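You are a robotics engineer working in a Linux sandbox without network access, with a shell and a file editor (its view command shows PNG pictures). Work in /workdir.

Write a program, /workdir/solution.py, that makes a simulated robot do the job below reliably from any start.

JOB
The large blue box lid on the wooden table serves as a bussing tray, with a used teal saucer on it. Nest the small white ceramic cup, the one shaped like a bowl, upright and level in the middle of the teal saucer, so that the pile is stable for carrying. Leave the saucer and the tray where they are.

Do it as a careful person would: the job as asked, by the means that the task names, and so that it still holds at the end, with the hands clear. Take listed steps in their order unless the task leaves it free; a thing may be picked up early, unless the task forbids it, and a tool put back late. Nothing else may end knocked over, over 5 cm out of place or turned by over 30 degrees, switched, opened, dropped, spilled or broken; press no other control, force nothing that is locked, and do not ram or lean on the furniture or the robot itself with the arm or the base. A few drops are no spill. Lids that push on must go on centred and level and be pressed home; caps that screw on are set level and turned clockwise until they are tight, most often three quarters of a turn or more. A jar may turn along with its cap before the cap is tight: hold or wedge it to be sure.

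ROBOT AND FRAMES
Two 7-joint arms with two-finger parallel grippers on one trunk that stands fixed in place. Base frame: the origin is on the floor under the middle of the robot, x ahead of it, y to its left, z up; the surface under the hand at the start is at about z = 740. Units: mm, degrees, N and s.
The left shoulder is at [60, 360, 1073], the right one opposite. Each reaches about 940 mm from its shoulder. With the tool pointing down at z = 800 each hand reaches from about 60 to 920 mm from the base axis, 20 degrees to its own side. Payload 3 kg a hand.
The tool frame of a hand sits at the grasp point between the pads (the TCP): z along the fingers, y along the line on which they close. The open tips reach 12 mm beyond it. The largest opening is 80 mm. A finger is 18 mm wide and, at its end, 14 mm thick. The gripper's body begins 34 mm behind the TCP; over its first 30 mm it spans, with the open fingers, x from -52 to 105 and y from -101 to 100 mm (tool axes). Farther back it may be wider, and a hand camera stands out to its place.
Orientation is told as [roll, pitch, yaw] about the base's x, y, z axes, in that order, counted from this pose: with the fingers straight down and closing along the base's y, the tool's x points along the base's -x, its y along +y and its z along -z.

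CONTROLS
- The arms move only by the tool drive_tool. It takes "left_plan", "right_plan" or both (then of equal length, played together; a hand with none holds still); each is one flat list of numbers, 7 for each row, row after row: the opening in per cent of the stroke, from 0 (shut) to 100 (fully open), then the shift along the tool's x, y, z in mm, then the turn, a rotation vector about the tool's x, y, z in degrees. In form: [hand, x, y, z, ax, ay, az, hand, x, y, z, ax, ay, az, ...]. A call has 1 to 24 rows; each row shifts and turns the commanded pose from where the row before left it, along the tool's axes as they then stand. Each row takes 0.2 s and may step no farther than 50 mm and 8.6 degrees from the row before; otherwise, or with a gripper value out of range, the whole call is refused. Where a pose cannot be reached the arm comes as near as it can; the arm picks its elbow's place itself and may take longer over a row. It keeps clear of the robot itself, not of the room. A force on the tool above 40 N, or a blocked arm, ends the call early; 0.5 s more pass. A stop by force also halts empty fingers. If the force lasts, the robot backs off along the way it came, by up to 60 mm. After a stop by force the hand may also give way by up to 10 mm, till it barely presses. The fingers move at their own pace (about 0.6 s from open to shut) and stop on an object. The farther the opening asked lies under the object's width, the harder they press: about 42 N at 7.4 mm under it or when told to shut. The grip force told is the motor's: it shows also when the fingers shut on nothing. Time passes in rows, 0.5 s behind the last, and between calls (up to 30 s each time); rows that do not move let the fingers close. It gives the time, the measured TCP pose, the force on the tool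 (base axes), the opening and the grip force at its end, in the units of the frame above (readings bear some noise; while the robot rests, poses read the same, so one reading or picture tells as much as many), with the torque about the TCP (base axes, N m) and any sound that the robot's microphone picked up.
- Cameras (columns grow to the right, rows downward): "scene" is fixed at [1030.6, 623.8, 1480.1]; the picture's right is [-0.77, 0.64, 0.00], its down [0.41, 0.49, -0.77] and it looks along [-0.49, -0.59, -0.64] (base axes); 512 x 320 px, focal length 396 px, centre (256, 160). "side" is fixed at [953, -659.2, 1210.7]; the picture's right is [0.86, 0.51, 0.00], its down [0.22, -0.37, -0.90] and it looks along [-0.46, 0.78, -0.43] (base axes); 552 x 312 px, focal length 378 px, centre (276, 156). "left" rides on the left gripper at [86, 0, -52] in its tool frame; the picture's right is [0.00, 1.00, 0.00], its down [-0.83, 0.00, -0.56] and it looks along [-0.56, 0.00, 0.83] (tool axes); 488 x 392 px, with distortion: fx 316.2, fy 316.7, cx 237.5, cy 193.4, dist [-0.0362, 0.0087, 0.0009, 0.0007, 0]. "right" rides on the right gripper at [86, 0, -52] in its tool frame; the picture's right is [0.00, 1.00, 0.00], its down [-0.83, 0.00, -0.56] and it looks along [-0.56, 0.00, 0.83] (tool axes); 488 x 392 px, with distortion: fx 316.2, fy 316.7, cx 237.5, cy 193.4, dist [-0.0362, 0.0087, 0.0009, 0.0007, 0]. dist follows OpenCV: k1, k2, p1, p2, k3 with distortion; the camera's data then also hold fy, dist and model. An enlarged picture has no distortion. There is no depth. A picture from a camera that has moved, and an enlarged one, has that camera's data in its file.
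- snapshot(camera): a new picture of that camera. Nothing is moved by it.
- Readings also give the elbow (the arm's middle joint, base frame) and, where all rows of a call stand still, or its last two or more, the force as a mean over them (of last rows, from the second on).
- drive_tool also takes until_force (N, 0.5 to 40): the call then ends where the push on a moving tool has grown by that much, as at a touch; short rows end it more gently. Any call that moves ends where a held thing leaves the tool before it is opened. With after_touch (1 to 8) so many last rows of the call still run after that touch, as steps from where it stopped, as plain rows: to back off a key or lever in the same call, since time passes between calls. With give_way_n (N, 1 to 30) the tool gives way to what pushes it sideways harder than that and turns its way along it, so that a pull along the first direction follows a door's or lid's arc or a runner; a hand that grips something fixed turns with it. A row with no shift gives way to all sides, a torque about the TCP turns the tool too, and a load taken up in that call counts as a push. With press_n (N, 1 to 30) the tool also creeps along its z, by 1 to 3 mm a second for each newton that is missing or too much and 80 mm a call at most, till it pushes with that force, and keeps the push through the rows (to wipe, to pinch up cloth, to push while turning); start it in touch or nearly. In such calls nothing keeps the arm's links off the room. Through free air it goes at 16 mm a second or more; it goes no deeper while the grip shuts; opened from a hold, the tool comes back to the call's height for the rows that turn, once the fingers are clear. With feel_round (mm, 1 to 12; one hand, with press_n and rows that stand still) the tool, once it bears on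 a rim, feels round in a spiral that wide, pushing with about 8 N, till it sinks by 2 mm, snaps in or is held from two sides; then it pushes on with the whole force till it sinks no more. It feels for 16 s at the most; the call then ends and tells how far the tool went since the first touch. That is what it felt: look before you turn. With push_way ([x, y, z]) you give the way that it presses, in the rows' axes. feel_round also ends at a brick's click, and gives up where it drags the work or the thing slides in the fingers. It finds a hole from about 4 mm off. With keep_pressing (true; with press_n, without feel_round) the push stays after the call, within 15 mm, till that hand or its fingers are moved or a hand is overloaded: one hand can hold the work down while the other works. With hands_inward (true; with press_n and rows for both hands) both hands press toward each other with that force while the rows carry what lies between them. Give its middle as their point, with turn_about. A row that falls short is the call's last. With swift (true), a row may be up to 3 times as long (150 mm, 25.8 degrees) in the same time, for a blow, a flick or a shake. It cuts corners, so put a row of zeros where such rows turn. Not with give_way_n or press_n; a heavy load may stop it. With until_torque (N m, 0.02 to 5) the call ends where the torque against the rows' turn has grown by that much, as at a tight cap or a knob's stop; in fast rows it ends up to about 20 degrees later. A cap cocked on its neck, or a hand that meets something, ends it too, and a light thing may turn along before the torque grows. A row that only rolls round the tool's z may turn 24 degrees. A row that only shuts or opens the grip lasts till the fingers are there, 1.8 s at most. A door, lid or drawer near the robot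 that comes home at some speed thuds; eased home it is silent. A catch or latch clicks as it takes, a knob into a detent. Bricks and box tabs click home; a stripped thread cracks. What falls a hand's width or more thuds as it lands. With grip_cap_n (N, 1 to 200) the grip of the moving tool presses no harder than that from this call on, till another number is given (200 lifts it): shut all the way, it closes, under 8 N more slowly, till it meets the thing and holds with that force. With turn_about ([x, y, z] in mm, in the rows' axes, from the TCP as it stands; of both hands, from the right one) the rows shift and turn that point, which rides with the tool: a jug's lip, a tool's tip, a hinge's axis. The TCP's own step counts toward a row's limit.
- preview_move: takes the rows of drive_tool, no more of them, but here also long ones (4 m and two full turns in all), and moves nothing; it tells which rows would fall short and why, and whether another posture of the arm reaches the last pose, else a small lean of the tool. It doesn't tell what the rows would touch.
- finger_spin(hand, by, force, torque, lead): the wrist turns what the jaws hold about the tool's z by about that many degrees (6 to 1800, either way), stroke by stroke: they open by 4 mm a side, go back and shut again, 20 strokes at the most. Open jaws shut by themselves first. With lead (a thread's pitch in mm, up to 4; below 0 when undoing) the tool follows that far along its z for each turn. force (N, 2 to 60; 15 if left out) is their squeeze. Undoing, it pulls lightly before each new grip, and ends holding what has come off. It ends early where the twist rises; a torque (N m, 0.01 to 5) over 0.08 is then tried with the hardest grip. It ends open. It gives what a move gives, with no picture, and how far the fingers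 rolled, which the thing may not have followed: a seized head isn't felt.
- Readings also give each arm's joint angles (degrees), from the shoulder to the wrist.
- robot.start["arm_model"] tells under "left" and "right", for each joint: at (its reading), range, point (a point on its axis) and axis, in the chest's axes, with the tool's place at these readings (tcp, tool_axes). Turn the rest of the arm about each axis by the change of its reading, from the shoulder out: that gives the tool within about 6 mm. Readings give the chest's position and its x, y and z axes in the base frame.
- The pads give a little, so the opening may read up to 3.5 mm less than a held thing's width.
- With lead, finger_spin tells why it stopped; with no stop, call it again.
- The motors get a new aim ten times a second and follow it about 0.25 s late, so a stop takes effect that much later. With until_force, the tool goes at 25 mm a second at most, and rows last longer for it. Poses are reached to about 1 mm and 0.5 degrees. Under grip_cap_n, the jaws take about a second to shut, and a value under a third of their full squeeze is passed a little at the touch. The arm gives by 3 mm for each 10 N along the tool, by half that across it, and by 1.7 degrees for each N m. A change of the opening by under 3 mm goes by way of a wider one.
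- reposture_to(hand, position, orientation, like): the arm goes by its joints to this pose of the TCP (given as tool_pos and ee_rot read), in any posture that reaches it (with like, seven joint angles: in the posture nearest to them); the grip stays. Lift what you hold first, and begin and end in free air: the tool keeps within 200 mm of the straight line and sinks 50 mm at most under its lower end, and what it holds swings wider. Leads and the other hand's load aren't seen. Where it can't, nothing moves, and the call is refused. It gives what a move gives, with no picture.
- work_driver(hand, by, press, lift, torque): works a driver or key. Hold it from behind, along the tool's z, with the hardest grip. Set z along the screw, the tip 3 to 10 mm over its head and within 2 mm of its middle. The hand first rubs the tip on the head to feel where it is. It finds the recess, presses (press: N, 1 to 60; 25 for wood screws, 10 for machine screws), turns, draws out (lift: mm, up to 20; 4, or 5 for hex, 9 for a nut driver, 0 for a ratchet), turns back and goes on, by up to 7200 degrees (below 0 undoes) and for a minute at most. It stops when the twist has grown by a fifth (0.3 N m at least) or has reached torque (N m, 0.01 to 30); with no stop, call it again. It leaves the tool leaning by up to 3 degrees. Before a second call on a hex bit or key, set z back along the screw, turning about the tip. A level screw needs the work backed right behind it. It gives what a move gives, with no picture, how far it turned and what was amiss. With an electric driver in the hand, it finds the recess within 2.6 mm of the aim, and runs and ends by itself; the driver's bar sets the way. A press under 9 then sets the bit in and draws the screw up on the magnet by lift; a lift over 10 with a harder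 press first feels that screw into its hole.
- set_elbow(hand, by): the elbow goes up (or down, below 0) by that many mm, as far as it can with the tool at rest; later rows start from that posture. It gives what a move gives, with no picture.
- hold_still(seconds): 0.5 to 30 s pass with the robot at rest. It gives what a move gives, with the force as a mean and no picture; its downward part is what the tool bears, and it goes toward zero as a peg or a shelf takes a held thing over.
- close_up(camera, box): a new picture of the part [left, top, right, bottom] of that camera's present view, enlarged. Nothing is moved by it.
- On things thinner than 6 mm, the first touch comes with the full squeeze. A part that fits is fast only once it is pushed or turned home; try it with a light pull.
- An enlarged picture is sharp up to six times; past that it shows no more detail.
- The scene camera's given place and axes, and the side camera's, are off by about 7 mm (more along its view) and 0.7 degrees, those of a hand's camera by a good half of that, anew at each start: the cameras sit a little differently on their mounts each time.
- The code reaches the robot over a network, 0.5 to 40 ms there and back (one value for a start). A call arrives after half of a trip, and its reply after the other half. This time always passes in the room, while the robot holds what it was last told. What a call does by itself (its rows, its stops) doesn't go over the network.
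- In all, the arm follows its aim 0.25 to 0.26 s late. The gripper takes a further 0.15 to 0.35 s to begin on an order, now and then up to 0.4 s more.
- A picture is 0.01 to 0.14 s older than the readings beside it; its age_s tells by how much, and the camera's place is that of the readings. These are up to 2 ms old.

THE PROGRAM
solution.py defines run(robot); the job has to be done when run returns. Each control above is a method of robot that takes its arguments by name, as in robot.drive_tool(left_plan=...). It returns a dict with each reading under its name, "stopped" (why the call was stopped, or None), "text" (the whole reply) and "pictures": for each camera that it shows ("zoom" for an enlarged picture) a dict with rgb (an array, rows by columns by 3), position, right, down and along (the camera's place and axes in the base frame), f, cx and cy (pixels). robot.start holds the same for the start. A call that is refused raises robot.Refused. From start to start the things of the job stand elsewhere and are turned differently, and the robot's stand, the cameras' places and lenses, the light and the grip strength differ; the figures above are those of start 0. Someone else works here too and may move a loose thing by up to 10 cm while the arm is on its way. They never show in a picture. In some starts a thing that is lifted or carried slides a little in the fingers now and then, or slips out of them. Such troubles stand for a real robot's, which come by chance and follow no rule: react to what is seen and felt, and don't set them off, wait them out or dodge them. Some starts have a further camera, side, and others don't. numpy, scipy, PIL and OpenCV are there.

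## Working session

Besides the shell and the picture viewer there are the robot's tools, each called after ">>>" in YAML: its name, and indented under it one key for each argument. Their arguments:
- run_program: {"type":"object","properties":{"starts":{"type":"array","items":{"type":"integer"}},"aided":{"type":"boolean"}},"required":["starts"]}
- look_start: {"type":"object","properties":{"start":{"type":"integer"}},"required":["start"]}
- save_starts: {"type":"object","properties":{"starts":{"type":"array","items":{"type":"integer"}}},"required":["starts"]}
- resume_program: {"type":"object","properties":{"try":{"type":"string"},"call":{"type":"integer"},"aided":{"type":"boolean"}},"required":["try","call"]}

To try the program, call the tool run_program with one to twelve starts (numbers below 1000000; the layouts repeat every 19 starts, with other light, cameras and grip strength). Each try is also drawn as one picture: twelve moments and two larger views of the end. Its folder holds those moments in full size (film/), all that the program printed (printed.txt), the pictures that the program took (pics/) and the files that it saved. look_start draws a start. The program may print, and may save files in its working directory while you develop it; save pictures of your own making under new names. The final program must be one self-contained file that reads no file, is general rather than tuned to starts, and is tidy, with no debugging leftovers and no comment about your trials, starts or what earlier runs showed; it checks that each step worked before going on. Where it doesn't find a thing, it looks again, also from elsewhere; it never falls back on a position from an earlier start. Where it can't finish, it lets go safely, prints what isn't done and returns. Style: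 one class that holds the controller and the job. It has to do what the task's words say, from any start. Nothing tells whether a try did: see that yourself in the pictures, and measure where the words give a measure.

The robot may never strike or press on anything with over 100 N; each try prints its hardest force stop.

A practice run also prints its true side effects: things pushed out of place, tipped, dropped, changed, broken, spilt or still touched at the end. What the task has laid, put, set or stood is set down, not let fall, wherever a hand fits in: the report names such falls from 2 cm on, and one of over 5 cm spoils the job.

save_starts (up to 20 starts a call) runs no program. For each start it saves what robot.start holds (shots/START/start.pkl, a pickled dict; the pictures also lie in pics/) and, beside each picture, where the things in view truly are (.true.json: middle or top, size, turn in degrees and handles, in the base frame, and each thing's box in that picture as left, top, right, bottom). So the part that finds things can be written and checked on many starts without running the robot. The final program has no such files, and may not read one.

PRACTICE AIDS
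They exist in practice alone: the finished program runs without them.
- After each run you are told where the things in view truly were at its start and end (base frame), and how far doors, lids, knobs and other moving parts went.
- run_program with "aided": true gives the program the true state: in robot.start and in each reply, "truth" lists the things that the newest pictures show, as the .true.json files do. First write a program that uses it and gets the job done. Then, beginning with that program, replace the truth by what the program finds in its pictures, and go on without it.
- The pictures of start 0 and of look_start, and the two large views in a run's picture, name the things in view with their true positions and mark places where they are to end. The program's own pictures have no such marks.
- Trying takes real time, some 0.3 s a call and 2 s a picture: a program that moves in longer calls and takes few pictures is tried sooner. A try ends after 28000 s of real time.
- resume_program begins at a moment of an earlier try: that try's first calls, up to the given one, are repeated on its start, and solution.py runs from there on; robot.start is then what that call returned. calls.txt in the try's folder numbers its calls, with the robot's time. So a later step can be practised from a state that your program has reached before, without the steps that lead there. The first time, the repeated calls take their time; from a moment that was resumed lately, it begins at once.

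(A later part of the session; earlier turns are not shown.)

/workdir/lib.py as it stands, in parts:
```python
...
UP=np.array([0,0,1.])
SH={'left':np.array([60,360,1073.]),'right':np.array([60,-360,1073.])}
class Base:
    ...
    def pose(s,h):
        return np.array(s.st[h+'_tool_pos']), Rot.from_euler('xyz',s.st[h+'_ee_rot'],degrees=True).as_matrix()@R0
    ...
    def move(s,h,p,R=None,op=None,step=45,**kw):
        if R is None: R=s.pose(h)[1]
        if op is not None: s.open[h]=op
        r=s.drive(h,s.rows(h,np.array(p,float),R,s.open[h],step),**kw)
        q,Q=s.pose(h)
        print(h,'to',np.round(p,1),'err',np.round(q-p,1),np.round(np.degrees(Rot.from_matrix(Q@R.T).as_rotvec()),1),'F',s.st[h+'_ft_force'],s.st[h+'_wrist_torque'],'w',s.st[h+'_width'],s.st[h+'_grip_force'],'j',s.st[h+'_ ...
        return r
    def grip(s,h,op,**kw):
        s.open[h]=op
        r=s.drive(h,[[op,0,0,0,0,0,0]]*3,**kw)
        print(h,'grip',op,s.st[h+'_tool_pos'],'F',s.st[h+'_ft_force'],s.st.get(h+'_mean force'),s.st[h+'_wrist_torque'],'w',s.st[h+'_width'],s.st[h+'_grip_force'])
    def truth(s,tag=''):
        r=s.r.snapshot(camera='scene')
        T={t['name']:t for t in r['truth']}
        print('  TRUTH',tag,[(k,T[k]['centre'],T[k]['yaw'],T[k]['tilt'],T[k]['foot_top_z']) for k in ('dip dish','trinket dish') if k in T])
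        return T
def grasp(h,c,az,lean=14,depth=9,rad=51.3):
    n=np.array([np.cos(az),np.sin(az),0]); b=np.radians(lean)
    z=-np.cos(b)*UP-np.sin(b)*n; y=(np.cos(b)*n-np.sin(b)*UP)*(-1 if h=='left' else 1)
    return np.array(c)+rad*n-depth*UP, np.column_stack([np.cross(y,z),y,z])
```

```bash
cd /workdir; sed -n '15,50p' runs/004_start8/printed.txt | sed "s/'dip dish', //; s/'trinket dish', //" | cut -c1-330; sed -n '18,50p' runs/004_start8/calls.txt | tr '\n' ';'
```

```text
right grip 25 [655.6, -226.5, 815.2] F [0.3, 0.5, 0.3] [-0.21, -0.13, -0.07] [0.0, 0.04, 0.0] w 19.9 0.1
right to [ 645.  -233.1  873.9] err [ 0.6 -0.1  0.5] [-0.   0.2  0.1] F [0.8, 0.6, -0.5] [0.0, 0.03, 0.04] w 19.9 0.0 j [-17.4, 24.7, 28.1, 124.6, -16.4, 23.3, -100.0] t 19.5
  TRUTH after [([743.0, 147.0, 765.0], -141.0, 0, [740.0, 790.0]), ([700.0, -200.0, 789.0], -90.0, 0, [775.0, 802.0])]
--- daz 15 off (4, 0)
right to [710.9 106.6 853. ] err [-1.8  1.2  1. ] [ 0.  -0.  -0.1] F [-0.2, 0.0, 1.0] [0.03, -0.01, 0.0] w 32.0 0.1 j [17.9, 59.3, 26.7, 67.3, -25.3, 47.3, -95.6] t 21.6
right to [708.4 103.3 802.6] err [ 1.6  0.2 -1.4] [ 0.2 -0.2 -0.1] F [0.2, -0.2, 0.0] [0.0, 0.01, -0.02] w 32.0 0.1 j [18.4, 64.2, 25.2, 66.2, -26.3, 43.1, -95.7] t 22.7
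right to [710.9 106.6 783. ] err [-1.1 -0.7  0.5] [-0.2 -0.1  0.4] F [-0.3, 0.2, -0.4] [0.01, 0.02, -0.01] w 32.0 0.1 j [19.4, 66.8, 24.7, 63.7, -26.6, 43.1, -96.3] t 23.6
right grip 0 [709.7, 105.9, 783.5] F [-0.2, -0.1, 0.5] [0.06, 0.14, -0.05] [0.0, 0.01, -0.04] w 2.7 26.1
  TRUTH gripped [([742.0, 146.0, 765.0], -141.0, 0, [740.0, 791.0]), ([700.0, -200.0, 789.0], -90.0, 0, [775.0, 802.0])]
right to [710.9 106.6 857. ] err [ 0.4 -1.2 -0.1] [ 0.  -0.  -0.1] F [0.9, -0.4, 1.0] [0.02, -0.05, -0.01] w 0.0 19.3 j [17.7, 59.0, 26.6, 67.2, -25.0, 47.5, -96.0] t 26.6
STOP stopped in row 3 (right hand): the held thing left the tool; the commanded pose is now the measured one
right to [ 671.9 -240.4  857. ] err [ 3.810e+01  3.044e+02 -1.000e-01] [ 0.1 -0.3 -0.2] F [1.1, -1.6, 0.9] [0.1, 0.05, 0.04] w 0.0 20.7 j [12.8, 54.1, 27.0, 76.9, -25.1, 43.0, -97.0] t 27.7
right to [ 671.9 -240.4  836. ] err [-0.9  3.  -1.2] [0.3 0.1 0. ] F [1.1, 0.1, 0.3] [-0.02, -0.03, -0.01] w 0.0 20.3 j [-23.2, 35.7, 32.8, 116.9, -21.8, 25.4, -119.3] t 34.9
  TRUTH hover [([698.0, 108.0, 765.0], -156.0, 0, [740.0, 790.0]), ([700.0, -200.0, 789.0], -90.0, 0, [775.0, 802.0])]
right to [ 671.9 -240.4  814. ] err [ 0.2 -0.8  0.9] [-0.2  0.3  0. ] F [-0.3, 0.1, 1.2] [-0.02, -0.01, -0.01] w 0.0 19.9 j [-21.7, 38.0, 30.6, 116.0, -23.5, 24.1, -118.6] t 37.0
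  TRUTH down [([698.0, 108.0, 765.0], -156.0, 0, [740.0, 790.0]), ([700.0, -200.0, 789.0], -90.0, 1, [774.0, 804.0])]
right grip 25 [673.2, -241.4, 813.6] F [0.0, -0.2, 0.2] [-0.32, 0.07, 0.7] [-0.01, -0.04, 0.03] w 20.0 0.0
right to [ 665.4 -251.2  872.3] err [-1.5  0.6 -0.5] [-0.3 -0.1 -0.1] F [0.5, 0.4, -0.4] [0.02, 0.0, 0.01] w 20.0 0.0 j [-27.5, 30.1, 36.5, 119.8, -19.1, 28.1, -121.5] t 39.8
  TRUTH after [([698.0, 108.0, 765.0], -156.0, 0, [740.0, 790.0]), ([700.0, -200.0, 789.0], -89.0, 0, [775.0, 802.0])]
--- daz 30 off (0, 4)
right to [677.2  60.8 853. ] err [-0.9  0.2  3.3] [ 0.4 -0.1 -0.2] F [0.2, -1.0, 0.2] [0.02, -0.03, -0.01] w 31.9 0.0 j [6.7, 51.2, 33.4, 85.9, -27.4, 41.1, -109.4] t 42.0
right to [675.6  57.  802.6] err [-0.1  0.   0.9] [0.  0.  0.3] F [-0.7, 0.9, 0.9] [-0.02, -0.02, -0.03] w 31.9 0.0 j [8.1, 56.2, 31.0, 84.7, -29.3, 37.4, -109.4] t 42.9
right to [677.2  60.8 783. ] err [ 1.3 -1.2 -1.6] [-0.1  0.  -0.2] F [0.1, -0.5, 0.5] [-0.02, 0.0, 0.01] w 31.9 0.1 j [9.5, 59.2, 29.8, 82.2, -29.8, 36.7, -109.0] t 44.0
right grip 0 [678.5, 59.7, 781.5] F [0.1, 0.4, -0.9] [0.52, 0.22, 0.04] [0.02, -0.02, 0.02] w 3.5 26.0
  TRUTH gripped [([698.0, 107.0, 765.0], -156.0, 0, [740.0, 791.0]), ([700.0, -200.0, 789.0], -89.0, 0, [775.0, 802.0])]
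right to [677.2  60.8 857. ] err [ 0.2  1.5 -0.4] [-0.1  0.  -0.2] F [0.5, -0.2, -0.2] [-0.01, 0.01, 0.0] w 0.0 20.9 j [7.2, 51.5, 33.1, 85.0, -27.4, 41.9, -109.4] t 47.2
STOP stopped in row 2 (right hand): the held thing left the tool; the commanded pose is now the measured one
right to [ 679.2 -243.2  857. ] err [ -1.  299.4  -0.8] [-0.2  0.1 -0.4] F [0.2, -1.9, -0.3] [0.14, 0.09, 0.03] w 0.0 20.3 j [6.7, 51.1, 33.1, 85.8, -27.4, 41.6, -109.5] t 48.0
right to [ 679.2 -243.2  836. ] err [-0.3  2.3  0.8] [0.  0.  0.3] F [0.7, -0.6, 0.4] [0.0, 0.01, 0.03] w 0.0 20.5 j [-28.3, 39.2, 38.1, 113.4, -24.2, 30.8, -134.1] t 55.2
  TRUTH hover [([677.0, 57.0, 765.0], -146.0, 0, [740.0, 790.0]), ([700.0, -200.0, 789.0], -89.0, 0, [775.0, 802.0])]
STOP stopped in row 8 (right hand): the force on the tool changed by as much as was asked; the commanded pose now lies on the row's line, as far along as the tool got
right to [ 679.2 -243.2  814. ] err [-0.   0.8  1.5] [-0.1  0.1 -0.2] F [0.3, 0.1, 0.7] [0.04, 0.0, -0.01] w 0.0 20.2 j [-26.8, 41.4, 36.0, 112.8, -25.6, 29.0, -133.1] t 57.5
  TRUTH down [([677.0, 57.0, 765.0], -146.0, 0, [740.0, 790.0]), ([700.0, -200.0, 789.0], -89.0, 0, [775.0, 803.0])]
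right grip 25 [679.2, -242.4, 815.5] F [0.9, 0.1, -0.3] [-0.17, -0.04, 0.13] [0.01, 0.01, -0.01] w 20.1 0.1
right to [ 674.2 -253.8  874.2] err [-0.5 -0.9  0.3] [ 0.2 -0.3  0.1] F [-0.4, -1.5, 0.5] [0.03, 0.03, 0.02] w 20.1 0.2 j [-33.2, 34.2, 42.3, 115.9, -20.9, 33.3, -136.6] t 60.7
  TRUTH after [([677.0, 57.0, 765.0], -146.0, 0, [740.0, 790.0]), ([700.0, -200.0, 789.0], -89.0, 0, [775.0, 802.0])]
18 21.6 s drive_tool;19 22.7 s drive_tool;20 23.6 s drive_tool;21 25.1 s drive_tool;22 25.1 s snapshot;23 26.6 s drive_tool;24 27.7 s drive_tool;25 33.0 s drive_tool;26 34.9 s drive_tool;27 34.9 s snapshot;28 34.9 s snapshot;29 37.0 s drive_tool;30 37.0 s snapshot;31 38.5 s drive_tool;32 39.8 s drive_tool;33 39.8 s snapshot;34 42.0 s drive_tool;35 42.9 s drive_tool;36 44.0 s drive_tool;37 45.5 s drive_tool;38 45.5 s snapshot;39 47.2 s drive_tool;40 48.0 s drive_tool;41 53.3 s drive_tool;42 55.2 s drive_tool;43 55.2 s snapshot;44 55.2 s snapshot;45 57.5 s drive_tool;46 57.5 s snapshot;47 59.1 s drive_tool;48 60.7 s drive_tool;49 60.7 s snapshot;50 63.0 s drive_tool;
```

View /workdir/runs/004_start8/film.png

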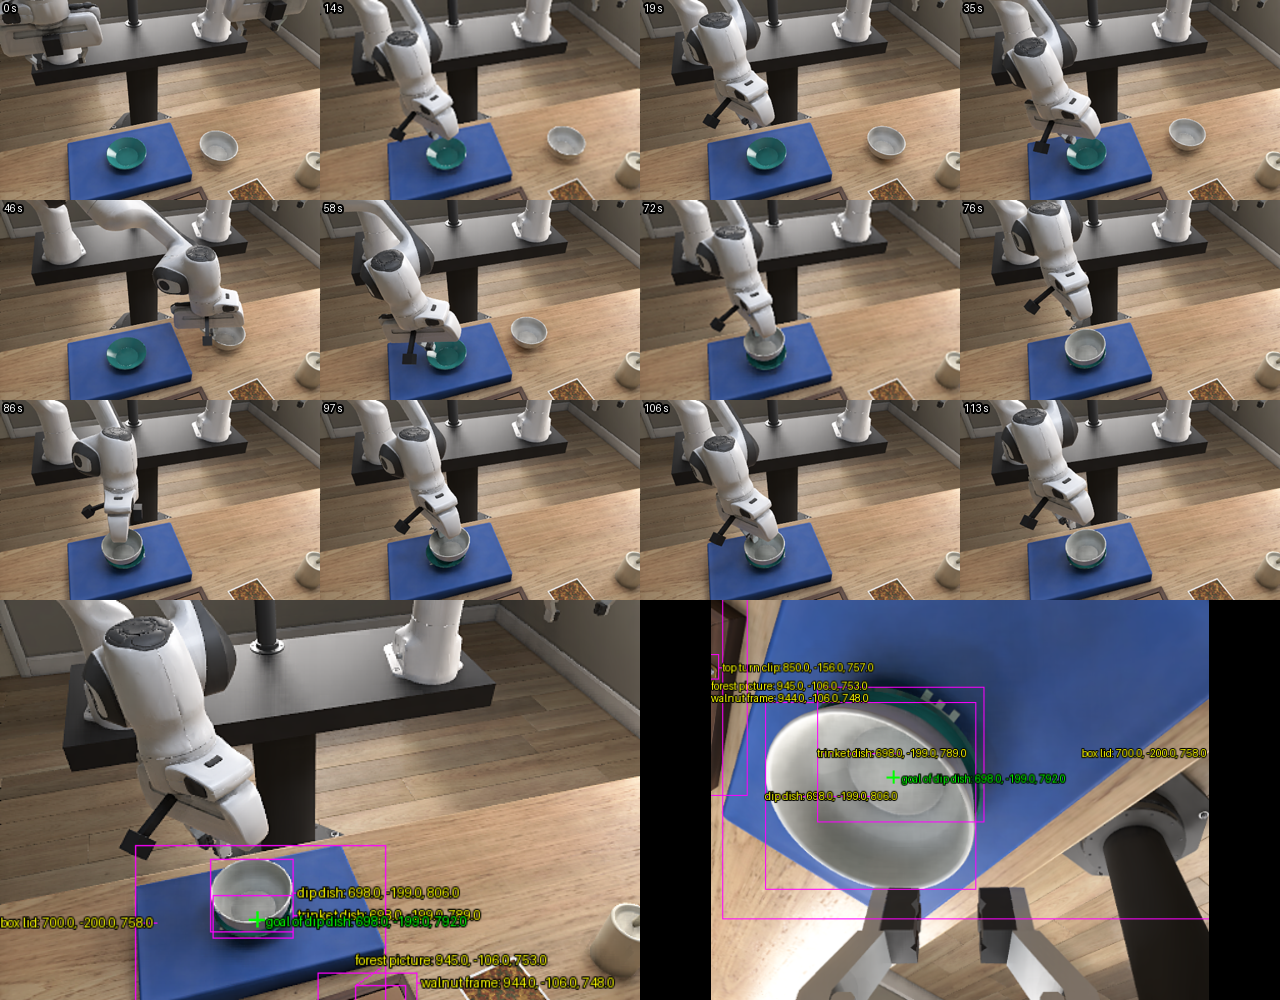

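```bash
cd /workdir; sed -i "s/^        print(h,'to',/        if getattr(s,'v',0): print(h,'to',/; s/^        print(h,'grip'/        if getattr(s,'v',0): print(h,'grip'/; s/^        print('  TRUTH'/        if getattr(s,'v',0): print('  TRUTH'/" lib.py; cat lib.py > solution.py; cat >> solution.py <<'E'
def run(robot):
    b=Base(robot); h='left'
    def cup():
        t=b.truth()['dip dish']; return np.array(t['centre']),t['tilt'],t['yaw']
    out=[]
    for k,(daz,depth) in enumerate([(0,7),(10,10),(20,7),(30,10),(-10,7),(-20,10),(-30,7),(5,10)]):
        for i in range(2):
            c,tilt,yaw=cup(); c=c+[0,0,25]
            d=SH[h]-c; az=np.arctan2(d[1],d[0])+np.radians(daz)
            p,R=grasp(h,c,az,12,depth,53.1-depth*.21)
            b.move(h,p+30*UP,R,op=40)
        if tilt>10: break
        b.move(h,p,R,step=10)
        b.grip(h,0); w=b.st[h+'_width']; f=b.st[h+'_grip_force']
        b.move(h,p+45*UP,R,step=15)
        c1,t1,_=cup(); w1=b.st[h+'_width']; d1=np.round(c1+[0,0,25]-c-(b.pose(h)[0]-p))
        b.move(h,p+45*UP+[0,-100,0],R,step=25); b.move(h,p+45*UP,R,step=25)
        c2,t2,_=cup(); w2=b.st[h+'_width']; d2=np.round(c2+[0,0,25]-c-(b.pose(h)[0]-p))
        out.append(f"dep {depth} az-yaw {(np.degrees(az)-yaw)%360:.0f} w {w} F {f} | lift w {w1} {d1} t{t1} | carry w {w2} {d2} t{t2}")
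        if w2>1:
            b.move(h,p+10*UP,R,step=15)
            b.move(h,p-5*UP,R,step=5,until_force=3)
        b.grip(h,40)
        b.move(h,p+50*UP,R,op=40)
    open('out.txt','w').write('\n'.join(out)+'\n')
E
```

```text
(no output)
```

>>> run_program:
  starts: [0,1,3,7,8,10]
  aided: true

```text
start 0: the program ran to its end; ended at 110 s after 118 calls; force stops 0; side effects: none; picture: runs/005_start0/film.png
truly, at the start (base frame, mm): dip dish middle [660.0, 356.0, 765.0], turned -140.0 degrees; trinket dish middle [750.0, -200.0, 789.0], turned -90.0 degrees; box lid middle [750.0, -200.0, 758.0], turned -90.0 degrees; cream candle key middle [899.0, 270.0, 760.0], slid to -0.0 (shut 0.0, open 2.0); flameless candle middle [930.0, 270.0, 791.0], turned -90.0 degrees; flameless candle middle [950.0, 380.0, 806.0], turned -90.0 degrees; green candle key middle [919.0, 380.0, 760.0], slid to -0.0 (shut 0.0, open 2.0); top rail middle [980.0, -400.0, 957.0], turned 78.0 degrees; top turn clip middle [900.0, -156.0, 757.0], turned to 0.0 degrees (shut 0.0, open 90.0)
truly, at the end (base frame, mm): dip dish middle [649.0, 279.0, 765.0], turned -134.0 degrees; trinket dish middle [750.0, -200.0, 789.0], turned -90.0 degrees; cream candle key middle [899.0, 270.0, 760.0], slid to -0.0 (shut 0.0, open 2.0); green candle key middle [919.0, 380.0, 760.0], slid to -0.0 (shut 0.0, open 2.0); flameless candle middle [930.0, 270.0, 791.0], turned -90.0 degrees; flameless candle middle [950.0, 380.0, 806.0], turned -90.0 degrees; box lid middle [750.0, -200.0, 758.0], turned -90.0 degrees; felt buffing block middle [960.0, 520.0, 757.0], turned -10.0 degrees; left framing table drawer middle [953.0, 258.0, 611.0], slid to 0.0 (shut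 0.0, open 685.0); minute hand middle [917.0, 646.0, 826.0], turned to 0.0 degrees (shut 0.0, open 360.0); second hand middle [916.0, 655.0, 831.0], turned to -0.0 degrees (shut 0.0, open 360.0); hour hand middle [919.0, 660.0, 822.0], turned to -0.0 degrees (shut 0.0, open 360.0); top rail middle [980.0, -400.0, 957.0], turned 78.0 degrees; top turn clip middle [900.0, -156.0, 757.0], turned to 0.0 degrees (shut 0.0, open 90.0)
truly, parts that move: cream candle key slides from 0 (shut) to 2 (open) mm: -0 at the start, -0 to -0 on the way, -0 at the end; green candle key slides from 0 (shut) to 2 (open) mm: -0 at the start, -0 to -0 on the way, -0 at the end; top turn clip turns from 0 (shut) to 90 (open) degrees: 0 at the start, 0 to 0 on the way, 0 at the end; left framing table drawer slides from 0 (shut) to 685 (open) mm: 0 at the start, 0 to 0 on the way, 0 at the end; minute hand turns from 0 (shut) to 360 (open) degrees: 0 at the start, 0 to 0 on the way, 0 at the end; second hand turns from 0 (shut) to 360 (open) degrees: -0 at the start, -0 to -0 on the way, -0 at the end; hour hand turns from 0 (shut) to 360 (open) degrees: -0 at the start, -0 to -0 on the way, -0 at the end
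STOP stopped in row 3 (left hand): the force on the tool changed by as much as was asked; the commanded pose now lies on the row's line, as far along as the tool got
STOP stopped in row 2 (left hand): the force on the tool changed by as much as was asked; the commanded pose now lies on the row's line, as far along as the tool got
STOP stopped in row 4 (left hand): the force on the tool changed by as much as was asked; the commanded pose now lies on the row's line, as far along as the tool got
STOP stopped in row 3 (left hand): the force on the tool changed by as much as was asked; the commanded pose now lies on the row's line, as far along as the tool got
STOP stopped in row 3 (left hand): the force on the tool changed by as much as was asked; the commanded pose now lies on the row's line, as far along as the tool got
STOP stopped in row 4 (left hand): the force on the tool changed by as much as was asked; the commanded pose now lies on the row's line, as far along as the tool got
STOP stopped in row 3 (left hand): the force on the tool changed by as much as was asked; the commanded pose now lies on the row's line, as far along as the tool got
STOP stopped in row 5 (left hand): the held thing left the tool; the commanded pose is now the measured one

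start 1: the program ran to its end; ended at 109 s after 118 calls; force stops 0; side effects: none; picture: runs/005_start1/film.png
truly, at the start (base frame, mm): dip dish middle [760.0, 120.0, 765.0], turned 108.0 degrees; trinket dish middle [750.0, -200.0, 789.0], turned -90.0 degrees; box lid middle [750.0, -200.0, 758.0], turned -90.0 degrees; cream candle key middle [899.0, 270.0, 760.0], slid to -0.0 (shut 0.0, open 2.0); flameless candle middle [930.0, 270.0, 791.0], turned -90.0 degrees; flameless candle middle [950.0, 380.0, 806.0], turned -90.0 degrees; green candle key middle [920.0, 380.0, 760.0], slid to -0.0 (shut 0.0, open 2.0); top rail middle [980.0, -400.0, 957.0], turned 78.0 degrees
truly, at the end (base frame, mm): dip dish middle [790.0, 138.0, 765.0], turned 121.0 degrees; trinket dish middle [750.0, -200.0, 789.0], turned -90.0 degrees; cream candle key middle [899.0, 270.0, 760.0], slid to -0.0 (shut 0.0, open 2.0); flameless candle middle [930.0, 270.0, 791.0], turned -90.0 degrees; autumn print middle [970.0, 100.0, 741.0]; green candle key middle [920.0, 380.0, 760.0], slid to -0.0 (shut 0.0, open 2.0); flameless candle middle [950.0, 380.0, 806.0], turned -90.0 degrees; right turn clip middle [990.0, -34.0, 757.0], turned to 0.0 degrees (shut 0.0, open 90.0); left framing table drawer middle [953.0, 258.0, 611.0], slid to 0.0 (shut 0.0, open 685.0); top turn clip middle [900.0, -156.0, 757.0], turned to 0.0 degrees (shut 0.0, open 90.0); box lid middle [750.0, -200.0, 758.0], turned -90.0 degrees; walnut frame easel leg middle [1014.0, -85.0, 758.0], turned to -0.0 degrees (shut 0.0, open 32.0); forest picture middle [995.0, -106.0, 753.0], turned -87.0 degrees; walnut frame middle [994.0, -106.0, 748.0], turned -87.0 degrees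; left turn clip middle [998.0, -178.0, 757.0], turned to 0.0 degrees (shut 0.0, open 90.0); snow print middle [1160.0, 120.0, 741.0]
truly, parts that move: cream candle key slides from 0 (shut) to 2 (open) mm: -0 at the start, -0 to -0 on the way, -0 at the end; green candle key slides from 0 (shut) to 2 (open) mm: -0 at the start, -0 to -0 on the way, -0 at the end; right turn clip turns from 0 (shut) to 90 (open) degrees: 0 at the start, 0 to 0 on the way, 0 at the end; left framing table drawer slides from 0 (shut) to 685 (open) mm: 0 at the start, 0 to 0 on the way, 0 at the end; top turn clip turns from 0 (shut) to 90 (open) degrees: 0 at the start, 0 to 0 on the way, 0 at the end; walnut frame easel leg turns from 0 (shut) to 32 (open) degrees: -0 at the start, -0 to -0 on the way, -0 at the end; left turn clip turns from 0 (shut) to 90 (open) degrees: 0 at the start, 0 to 0 on the way, 0 at the end; bottom turn clip turns from 0 (shut) to 90 (open) degrees: 0 at the start, 0 to 0 on the way, 0 at the end
STOP stopped in row 2 (left hand): the force on the tool changed by as much as was asked; the commanded pose now lies on the row's line, as far along as the tool got
STOP stopped in row 4 (left hand): the force on the tool changed by as much as was asked; the commanded pose now lies on the row's line, as far along as the tool got
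STOP stopped in row 4 (left hand): the force on the tool changed by as much as was asked; the commanded pose now lies on the row's line, as far along as the tool got
STOP stopped in row 1 (left hand): the held thing left the tool; the commanded pose is now the measured one
STOP stopped in row 2 (left hand): the force on the tool changed by as much as was asked; the commanded pose now lies on the row's line, as far along as the tool got
STOP stopped in row 4 (left hand): the force on the tool changed by as much as was asked; the commanded pose now lies on the row's line, as far along as the tool got
STOP stopped in row 4 (left hand): the force on the tool changed by as much as was asked; the commanded pose now lies on the row's line, as far along as the tool got
STOP stopped in row 4 (left hand): the force on the tool changed by as much as was asked; the commanded pose now lies on the row's line, as far along as the tool got

start 3: the program ran to its end; ended at 111 s after 120 calls; force stops 0; side effects: none; picture: runs/005_start3/film.png
truly, at the start (base frame, mm): dip dish middle [763.0, 349.0, 765.0], turned -167.0 degrees; trinket dish middle [800.0, -200.0, 789.0], turned -90.0 degrees; box lid middle [800.0, -200.0, 758.0], turned -90.0 degrees; top turn clip middle [950.0, -156.0, 757.0], turned to 0.0 degrees (shut 0.0, open 90.0)
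truly, at the end (base frame, mm): dip dish middle [762.0, 355.0, 765.0], turned -163.0 degrees; trinket dish middle [800.0, -200.0, 789.0], turned -90.0 degrees; cream candle key middle [949.0, 270.0, 760.0], slid to -0.0 (shut 0.0, open 2.0); green candle key middle [969.0, 380.0, 760.0], slid to -0.0 (shut 0.0, open 2.0); flameless candle middle [980.0, 270.0, 791.0], turned -90.0 degrees; flameless candle middle [1000.0, 380.0, 806.0], turned -90.0 degrees; box lid middle [800.0, -200.0, 758.0], turned -90.0 degrees; felt buffing block middle [1010.0, 520.0, 757.0], turned -10.0 degrees; left framing table drawer middle [1003.0, 258.0, 611.0], slid to 0.0 (shut 0.0, open 685.0); autumn print middle [1020.0, 100.0, 741.0]; mantel clock middle [1000.0, 655.0, 809.0], turned -90.0 degrees; top turn clip middle [950.0, -156.0, 757.0], turned to 0.0 degrees (shut 0.0, open 90.0); lavender picture middle [1155.0, 400.0, 849.0], turned -90.0 degrees
truly, parts that move: top turn clip turns from 0 (shut) to 90 (open) degrees: 0 at the start, 0 to 0 on the way, 0 at the end; cream candle key slides from 0 (shut) to 2 (open) mm: -0 at the start, -0 to -0 on the way, -0 at the end; green candle key slides from 0 (shut) to 2 (open) mm: -0 at the start, -0 to -0 on the way, -0 at the end; left framing table drawer slides from 0 (shut) to 685 (open) mm: 0 at the start, 0 to 0 on the way, 0 at the end; right turn clip turns from 0 (shut) to 90 (open) degrees: 0 at the start, 0 to 0 on the way, 0 at the end; winding key turns from 0 (shut) to 360 (open) degrees: 0 at the start, 0 to 0 on the way, 0 at the end
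STOP stopped in row 4 (left hand): the force on the tool changed by as much as was asked; the commanded pose now lies on the row's line, as far along as the tool got
STOP stopped in row 3 (left hand): the force on the tool changed by as much as was asked; the commanded pose now lies on the row's line, as far along as the tool got
STOP stopped in row 4 (left hand): the force on the tool changed by as much as was asked; the commanded pose now lies on the row's line, as far along as the tool got
STOP stopped in row 3 (left hand): the force on the tool changed by as much as was asked; the commanded pose now lies on the row's line, as far along as the tool got
STOP stopped in row 4 (left hand): the force on the tool changed by as much as was asked; the commanded pose now lies on the row's line, as far along as the tool got
STOP stopped in row 4 (left hand): the force on the tool changed by as much as was asked; the commanded pose now lies on the row's line, as far along as the tool got
STOP stopped in row 3 (left hand): the force on the tool changed by as much as was asked; the commanded pose now lies on the row's line, as far along as the tool got
STOP stopped in row 4 (left hand): the force on the tool changed by as much as was asked; the commanded pose now lies on the row's line, as far along as the tool got

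start 7: the program ran to its end; ended at 111 s after 118 calls; force stops 0; side effects: none; picture: runs/005_start7/film.png
truly, at the start (base frame, mm): dip dish middle [732.0, 146.0, 765.0], turned -132.0 degrees; trinket dish middle [750.0, -250.0, 789.0], turned -90.0 degrees; box lid middle [750.0, -250.0, 758.0], turned -90.0 degrees; cream candle key middle [899.0, 220.0, 760.0], slid to -0.0 (shut 0.0, open 2.0); flameless candle middle [930.0, 220.0, 791.0], turned -90.0 degrees; flameless candle middle [950.0, 330.0, 806.0], turned -90.0 degrees
truly, at the end (base frame, mm): dip dish middle [741.0, 153.0, 765.0], turned -128.0 degrees; trinket dish middle [750.0, -250.0, 789.0], turned -90.0 degrees; cream candle key middle [899.0, 220.0, 760.0], slid to -0.0 (shut 0.0, open 2.0); flameless candle middle [930.0, 220.0, 791.0], turned -90.0 degrees; green candle key middle [920.0, 330.0, 760.0], slid to -0.0 (shut 0.0, open 2.0); flameless candle middle [950.0, 330.0, 806.0], turned -90.0 degrees; autumn print middle [970.0, 50.0, 741.0]; left framing table drawer middle [953.0, 208.0, 611.0], slid to 0.0 (shut 0.0, open 685.0); right turn clip middle [990.0, -84.0, 757.0], turned to 0.0 degrees (shut 0.0, open 90.0); felt buffing block middle [960.0, 470.0, 757.0], turned -10.0 degrees; box lid middle [750.0, -250.0, 758.0], turned -90.0 degrees; top turn clip middle [900.0, -206.0, 757.0], turned to 0.0 degrees (shut 0.0, open 90.0); walnut frame easel leg middle [1014.0, -135.0, 758.0], turned to -0.0 degrees (shut 0.0, open 32.0); forest picture middle [995.0, -156.0, 753.0], turned -87.0 degrees; walnut frame middle [994.0, -156.0, 748.0], turned -87.0 degrees
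truly, parts that move: cream candle key slides from 0 (shut) to 2 (open) mm: -0 at the start, -0 to -0 on the way, -0 at the end; green candle key slides from 0 (shut) to 2 (open) mm: -0 at the start, -0 to -0 on the way, -0 at the end; left framing table drawer slides from 0 (shut) to 685 (open) mm: 0 at the start, 0 to 0 on the way, 0 at the end; right turn clip turns from 0 (shut) to 90 (open) degrees: 0 at the start, 0 to 0 on the way, 0 at the end; top turn clip turns from 0 (shut) to 90 (open) degrees: 0 at the start, 0 to 0 on the way, 0 at the end; walnut frame easel leg turns from 0 (shut) to 32 (open) degrees: -0 at the start, -0 to -0 on the way, -0 at the end; left turn clip turns from 0 (shut) to 90 (open) degrees: 0 at the start, 0 to 0 on the way, 0 at the end
STOP stopped in row 4 (left hand): the force on the tool changed by as much as was asked; the commanded pose now lies on the row's line, as far along as the tool got
STOP stopped in row 4 (left hand): the force on the tool changed by as much as was asked; the commanded pose now lies on the row's line, as far along as the tool got
STOP stopped in row 3 (left hand): the held thing left the tool; the commanded pose is now the measured one
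STOP stopped in row 4 (left hand): the force on the tool changed by as much as was asked; the commanded pose now lies on the row's line, as far along as the tool got
STOP stopped in row 4 (left hand): the force on the tool changed by as much as was asked; the commanded pose now lies on the row's line, as far along as the tool got
STOP stopped in row 4 (left hand): the force on the tool changed by as much as was asked; the commanded pose now lies on the row's line, as far along as the tool got
STOP stopped in row 4 (left hand): the force on the tool changed by as much as was asked; the commanded pose now lies on the row's line, as far along as the tool got
STOP stopped in row 4 (left hand): the force on the tool changed by as much as was asked; the commanded pose now lies on the row's line, as far along as the tool got

start 8: the program ran to its end; ended at 112 s after 120 calls; force stops 0; side effects: none; picture: runs/005_start8/film.png
truly, at the start (base frame, mm): dip dish middle [738.0, 61.0, 765.0], turned -143.0 degrees; trinket dish middle [700.0, -200.0, 789.0], turned -90.0 degrees; box lid middle [700.0, -200.0, 758.0], turned -90.0 degrees; top rail middle [930.0, -400.0, 957.0], turned 78.0 degrees; glazed beach photo middle [930.0, -400.0, 853.0], turned 78.0 degrees; cream candle key middle [849.0, 270.0, 760.0], slid to -0.0 (shut 0.0, open 2.0); floating frame middle [930.0, -400.0, 854.0], turned 78.0 degrees; flameless candle middle [880.0, 270.0, 791.0], turned -90.0 degrees; top turn clip middle [850.0, -156.0, 757.0], turned to 0.0 degrees (shut 0.0, open 90.0); flameless candle middle [900.0, 380.0, 806.0], turned -90.0 degrees
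truly, at the end (base frame, mm): dip dish middle [740.0, 60.0, 765.0], turned -142.0 degrees; trinket dish middle [698.0, -235.0, 789.0], turned -92.0 degrees; autumn print middle [920.0, 100.0, 741.0]; cream candle key middle [849.0, 270.0, 760.0], slid to -0.0 (shut 0.0, open 2.0); flameless candle middle [880.0, 270.0, 791.0], turned -90.0 degrees; right turn clip middle [940.0, -34.0, 757.0], turned to 0.0 degrees (shut 0.0, open 90.0); top turn clip middle [850.0, -156.0, 757.0], turned to 0.0 degrees (shut 0.0, open 90.0); box lid middle [698.0, -238.0, 758.0], turned -92.0 degrees; forest picture middle [945.0, -106.0, 753.0], turned -87.0 degrees; walnut frame middle [944.0, -106.0, 748.0], turned -87.0 degrees; walnut frame easel leg middle [964.0, -85.0, 758.0], turned to -0.0 degrees (shut 0.0, open 32.0); top rail middle [930.0, -400.0, 957.0], turned 78.0 degrees; left framing table drawer middle [903.0, 258.0, 611.0], slid to 0.0 (shut 0.0, open 685.0); green candle key middle [870.0, 380.0, 760.0], slid to -0.0 (shut 0.0, open 2.0); left turn clip middle [948.0, -178.0, 757.0], turned to 0.0 degrees (shut 0.0, open 90.0); flameless candle middle [900.0, 380.0, 806.0], turned -90.0 degrees
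truly, parts that move: cream candle key slides from 0 (shut) to 2 (open) mm: -0 at the start, -0 to -0 on the way, -0 at the end; top turn clip turns from 0 (shut) to 90 (open) degrees: 0 at the start, 0 to 0 on the way, 0 at the end; right turn clip turns from 0 (shut) to 90 (open) degrees: 0 at the start, 0 to 0 on the way, 0 at the end; walnut frame easel leg turns from 0 (shut) to 32 (open) degrees: -0 at the start, -0 to -0 on the way, -0 at the end; left framing table drawer slides from 0 (shut) to 685 (open) mm: 0 at the start, 0 to 0 on the way, 0 at the end; green candle key slides from 0 (shut) to 2 (open) mm: -0 at the start, -0 to -0 on the way, -0 at the end; left turn clip turns from 0 (shut) to 90 (open) degrees: 0 at the start, 0 to 0 on the way, 0 at the end; bottom turn clip turns from 0 (shut) to 90 (open) degrees: 0 at the start, 0 to 0 on the way, 0 at the end
STOP stopped in row 4 (left hand): the force on the tool changed by as much as was asked; the commanded pose now lies on the row's line, as far along as the tool got
STOP stopped in row 4 (left hand): the force on the tool changed by as much as was asked; the commanded pose now lies on the row's line, as far along as the tool got
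STOP stopped in row 4 (left hand): the force on the tool changed by as much as was asked; the commanded pose now lies on the row's line, as far along as the tool got
STOP stopped in row 4 (left hand): the force on the tool changed by as much as was asked; the commanded pose now lies on the row's line, as far along as the tool got
STOP stopped in row 3 (left hand): the force on the tool changed by as much as was asked; the commanded pose now lies on the row's line, as far along as the tool got
STOP stopped in row 2 (left hand): the force on the tool changed by as much as was asked; the commanded pose now lies on the row's line, as far along as the tool got
STOP stopped in row 4 (left hand): the force on the tool changed by as much as was asked; the commanded pose now lies on the row's line, as far along as the tool got
STOP stopped in row 3 (left hand): the force on the tool changed by as much as was asked; the commanded pose now lies on the row's line, as far along as the tool got

start 10: the program ran to its end; ended at 111 s after 120 calls; force stops 0; side effects: none; picture: runs/005_start10/film.png
truly, at the start (base frame, mm): dip dish middle [675.0, 196.0, 765.0], turned -88.0 degrees; trinket dish middle [750.0, -250.0, 789.0], turned -90.0 degrees; box lid middle [750.0, -250.0, 758.0], turned -90.0 degrees; top turn clip middle [900.0, -206.0, 757.0], turned to 0.0 degrees (shut 0.0, open 90.0)
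truly, at the end (base frame, mm): dip dish middle [677.0, 195.0, 765.0], turned -94.0 degrees; trinket dish middle [750.0, -250.0, 789.0], turned -90.0 degrees; cream candle key middle [899.0, 220.0, 760.0], slid to -0.0 (shut 0.0, open 2.0); flameless candle middle [930.0, 220.0, 791.0], turned -90.0 degrees; green candle key middle [920.0, 330.0, 760.0], slid to -0.0 (shut 0.0, open 2.0); box lid middle [750.0, -250.0, 758.0], turned -90.0 degrees; flameless candle middle [950.0, 330.0, 806.0], turned -90.0 degrees; autumn print middle [970.0, 50.0, 741.0]; left framing table drawer middle [953.0, 208.0, 611.0], slid to 0.0 (shut 0.0, open 685.0); top turn clip middle [900.0, -206.0, 757.0], turned to 0.0 degrees (shut 0.0, open 90.0); felt buffing block middle [960.0, 470.0, 757.0], turned -10.0 degrees
truly, parts that move: top turn clip turns from 0 (shut) to 90 (open) degrees: 0 at the start, 0 to 0 on the way, 0 at the end; cream candle key slides from 0 (shut) to 2 (open) mm: -0 at the start, -0 to -0 on the way, -0 at the end; green candle key slides from 0 (shut) to 2 (open) mm: -0 at the start, -0 to -0 on the way, -0 at the end; left framing table drawer slides from 0 (shut) to 685 (open) mm: 0 at the start, 0 to 0 on the way, 0 at the end; right turn clip turns from 0 (shut) to 90 (open) degrees: 0 at the start, 0 to 0 on the way, 0 at the end; walnut frame easel leg turns from 0 (shut) to 32 (open) degrees: -0 at the start, -0 to -0 on the way, -0 at the end
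STOP stopped in row 4 (left hand): the force on the tool changed by as much as was asked; the commanded pose now lies on the row's line, as far along as the tool got
STOP stopped in row 4 (left hand): the force on the tool changed by as much as was asked; the commanded pose now lies on the row's line, as far along as the tool got
STOP stopped in row 4 (left hand): the force on the tool changed by as much as was asked; the commanded pose now lies on the row's line, as far along as the tool got
STOP stopped in row 4 (left hand): the force on the tool changed by as much as was asked; the commanded pose now lies on the row's line, as far along as the tool got
STOP stopped in row 4 (left hand): the force on the tool changed by as much as was asked; the commanded pose now lies on the row's line, as far along as the tool got
STOP stopped in row 4 (left hand): the force on the tool changed by as much as was asked; the commanded pose now lies on the row's line, as far along as the tool got
STOP stopped in row 4 (left hand): the force on the tool changed by as much as was asked; the commanded pose now lies on the row's line, as far along as the tool got
STOP stopped in row 3 (left hand): the force on the tool changed by as much as was asked; the commanded pose now lies on the row's line, as far along as the tool got
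```

```bash
cd /workdir; tail -n 20 runs/*/out.txt
```

```text
==> runs/005_start0/out.txt <==
dep 7 az-yaw 320 w 2.7 F 42.0 | lift w 2.7 [-0. -1. -1.] t1 | carry w 2.7 [-1. -1. -0.] t1
dep 10 az-yaw 332 w 4.4 F 42.6 | lift w 4.4 [-1.  1. -2.] t0 | carry w 4.1 [  2.   4. -14.] t3
dep 7 az-yaw 339 w 4.3 F 41.5 | lift w 4.3 [-0. -1. -2.] t1 | carry w 4.0 [ 0. -0. -2.] t3
dep 10 az-yaw 352 w 2.8 F 41.9 | lift w 2.8 [-2.  2. -0.] t1 | carry w 2.8 [-2.  2. -1.] t1
dep 7 az-yaw 307 w 4.9 F 42.4 | lift w 4.9 [-0. -0. -1.] t0 | carry w 4.9 [-0.  0. -0.] t1
dep 10 az-yaw 297 w 2.8 F 42.3 | lift w 2.8 [ 0.  2. -1.] t0 | carry w 2.8 [-0.  2. -1.] t1
dep 7 az-yaw 286 w 3.9 F 41.8 | lift w 3.4 [-1. -1. -1.] t2 | carry w 3.4 [-1. -0.  0.] t2
dep 10 az-yaw 328 w 3.6 F 41.8 | lift w 3.6 [-1.  3. -1.] t0 | carry w 0.1 [-11. -83. -44.] t0

==> runs/005_start1/out.txt <==
dep 7 az-yaw 60 w 3.0 F 20.4 | lift w 3.7 [ -9.  -2. -32.] t20 | carry w 3.7 [ -9.  -1. -31.] t20
dep 10 az-yaw 74 w 9.9 F 21.1 | lift w 4.5 [ 1.  2. -4.] t0 | carry w 4.4 [ 1.  1. -3.] t0
dep 7 az-yaw 82 w 4.0 F 21.1 | lift w 4.0 [-0. -1. -0.] t1 | carry w 4.0 [-1. -1. -0.] t1
dep 10 az-yaw 95 w 7.9 F 20.8 | lift w 3.8 [  1.   5. -14.] t3 | carry w 0.0 [-14.  49. -45.] t0
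dep 7 az-yaw 27 w 4.7 F 21.0 | lift w 3.8 [ -0.  -2. -19.] t4 | carry w 4.0 [ -0.  -3. -19.] t4
dep 10 az-yaw 23 w 8.5 F 21.2 | lift w 8.5 [1. 0. 2.] t1 | carry w 8.5 [2. 0. 2.] t1
dep 7 az-yaw 11 w 3.0 F 21.1 | lift w 3.0 [-2. -1.  1.] t0 | carry w 3.0 [-2. -0.  2.] t1
dep 10 az-yaw 48 w 8.2 F 21.2 | lift w 8.2 [2. 0. 2.] t1 | carry w 8.2 [ 2. -0.  2.] t1

==> runs/005_start10/out.txt <==
dep 7 az-yaw 253 w 4.0 F 37.2 | lift w 4.0 [-0.  1.  0.] t1 | carry w 4.0 [-1.  1.  0.] t1
dep 10 az-yaw 262 w 4.4 F 37.2 | lift w 4.3 [-0. -2. -1.] t1 | carry w 4.3 [-0. -2. -1.] t0
dep 7 az-yaw 273 w 2.7 F 36.7 | lift w 2.7 [-1.  1.  1.] t1 | carry w 2.7 [-1.  1.  0.] t1
dep 10 az-yaw 280 w 4.5 F 36.8 | lift w 4.5 [-1.  1. -2.] t1 | carry w 4.5 [-1.  0. -2.] t1
dep 7 az-yaw 241 w 3.0 F 36.6 | lift w 3.0 [-2. -2. -1.] t0 | carry w 3.0 [-1. -2. -1.] t0
dep 10 az-yaw 232 w 4.2 F 36.8 | lift w 4.2 [-2. -1. -1.] t0 | carry w 4.2 [-2. -2. -1.] t1
dep 7 az-yaw 229 w 4.5 F 36.7 | lift w 4.5 [ 1.  1. -1.] t0 | carry w 4.5 [-0.  1. -2.] t0
dep 10 az-yaw 262 w 4.3 F 37.2 | lift w 4.2 [-0. -2. -1.] t0 | carry w 4.2 [-1. -1. -1.] t1

==> runs/005_start3/out.txt <==
dep 7 az-yaw 346 w 3.1 F 32.3 | lift w 3.1 [-1. -1.  1.] t1 | carry w 3.1 [-1. -1.  1.] t1
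dep 10 az-yaw 357 w 4.6 F 31.6 | lift w 4.6 [-0.  1. -1.] t1 | carry w 4.6 [-1.  0. -1.] t1
dep 7 az-yaw 6 w 4.0 F 31.7 | lift w 4.0 [-0. -1.  1.] t1 | carry w 4.0 [ 0. -2.  0.] t0
dep 10 az-yaw 17 w 3.0 F 32.6 | lift w 3.0 [-1.  2. -1.] t1 | carry w 3.0 [-2.  2. -1.] t0
dep 7 az-yaw 333 w 4.6 F 32.0 | lift w 4.6 [-0.  0. -1.] t0 | carry w 4.6 [-1. -0. -1.] t1
dep 10 az-yaw 321 w 3.0 F 31.8 | lift w 3.0 [-1.  0. -1.] t0 | carry w 3.0 [-0. -1.  0.] t1
dep 7 az-yaw 311 w 4.5 F 32.2 | lift w 4.5 [-1. -0.  0.] t1 | carry w 4.5 [-0. -0.  0.] t1
dep 10 az-yaw 348 w 2.8 F 31.8 | lift w 2.8 [-1.  2.  0.] t1 | carry w 2.8 [-1.  1. -0.] t0

==> runs/005_start7/out.txt <==
dep 7 az-yaw 294 w 2.7 F 31.3 | lift w 2.7 [-0. -0. -0.] t0 | carry w 2.7 [-1. -0. -1.] t0
dep 10 az-yaw 305 w 4.4 F 32.6 | lift w 4.3 [-0.  1. -1.] t0 | carry w 4.3 [-0.  1. -1.] t0
dep 7 az-yaw 314 w 4.1 F 32.0 | lift w 0.1 [  6.   0. -45.] t0 | carry w 0.1 [  6.  -1. -45.] t0
dep 10 az-yaw 325 w 3.3 F 31.5 | lift w 3.3 [-1.  2. -1.] t0 | carry w 3.3 [-1.  2. -1.] t1
dep 7 az-yaw 282 w 5.0 F 32.5 | lift w 5.0 [-1.  0.  1.] t0 | carry w 5.0 [-1.  1. -0.] t0
dep 10 az-yaw 273 w 5.9 F 32.3 | lift w 5.9 [2. 0. 2.] t3 | carry w 5.8 [2. 0. 3.] t3
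dep 7 az-yaw 260 w 4.7 F 32.0 | lift w 4.7 [-1.  1.  0.] t0 | carry w 4.2 [ 0.  1. -0.] t4
dep 10 az-yaw 297 w 2.6 F 32.1 | lift w 2.6 [-0.  1. -1.] t0 | carry w 2.6 [-1.  2. -1.] t1

==> runs/005_start8/out.txt <==
dep 7 az-yaw 299 w 3.1 F 25.6 | lift w 2.8 [0. 2. 0.] t1 | carry w 2.8 [1. 3. 1.] t1
dep 10 az-yaw 307 w 8.3 F 25.8 | lift w 8.3 [ 1. -1.  2.] t2 | carry w 8.3 [ 1. -0.  1.] t2
dep 7 az-yaw 318 w 2.8 F 26.2 | lift w 2.8 [-1. -1. -0.] t0 | carry w 2.8 [-1. -0.  0.] t1
dep 10 az-yaw 331 w 4.4 F 25.5 | lift w 4.4 [-0.  0. -1.] t1 | carry w 4.4 [-0.  1. -0.] t1
dep 7 az-yaw 288 w 4.1 F 26.2 | lift w 3.7 [-1. -0.  0.] t0 | carry w 3.7 [-1. -1.  1.] t1
dep 10 az-yaw 281 w 4.9 F 26.8 | lift w 4.4 [  0.  -1. -22.] t6 | carry w 3.9 [  3.  -1. -20.] t2
dep 7 az-yaw 268 w 2.8 F 25.8 | lift w 2.8 [-1. -0.  1.] t1 | carry w 2.8 [-2. -0.  1.] t1
dep 10 az-yaw 304 w 4.3 F 26.0 | lift w 4.3 [-0.  1. -1.] t0 | carry w 4.3 [-0.  1. -0.] t0
```

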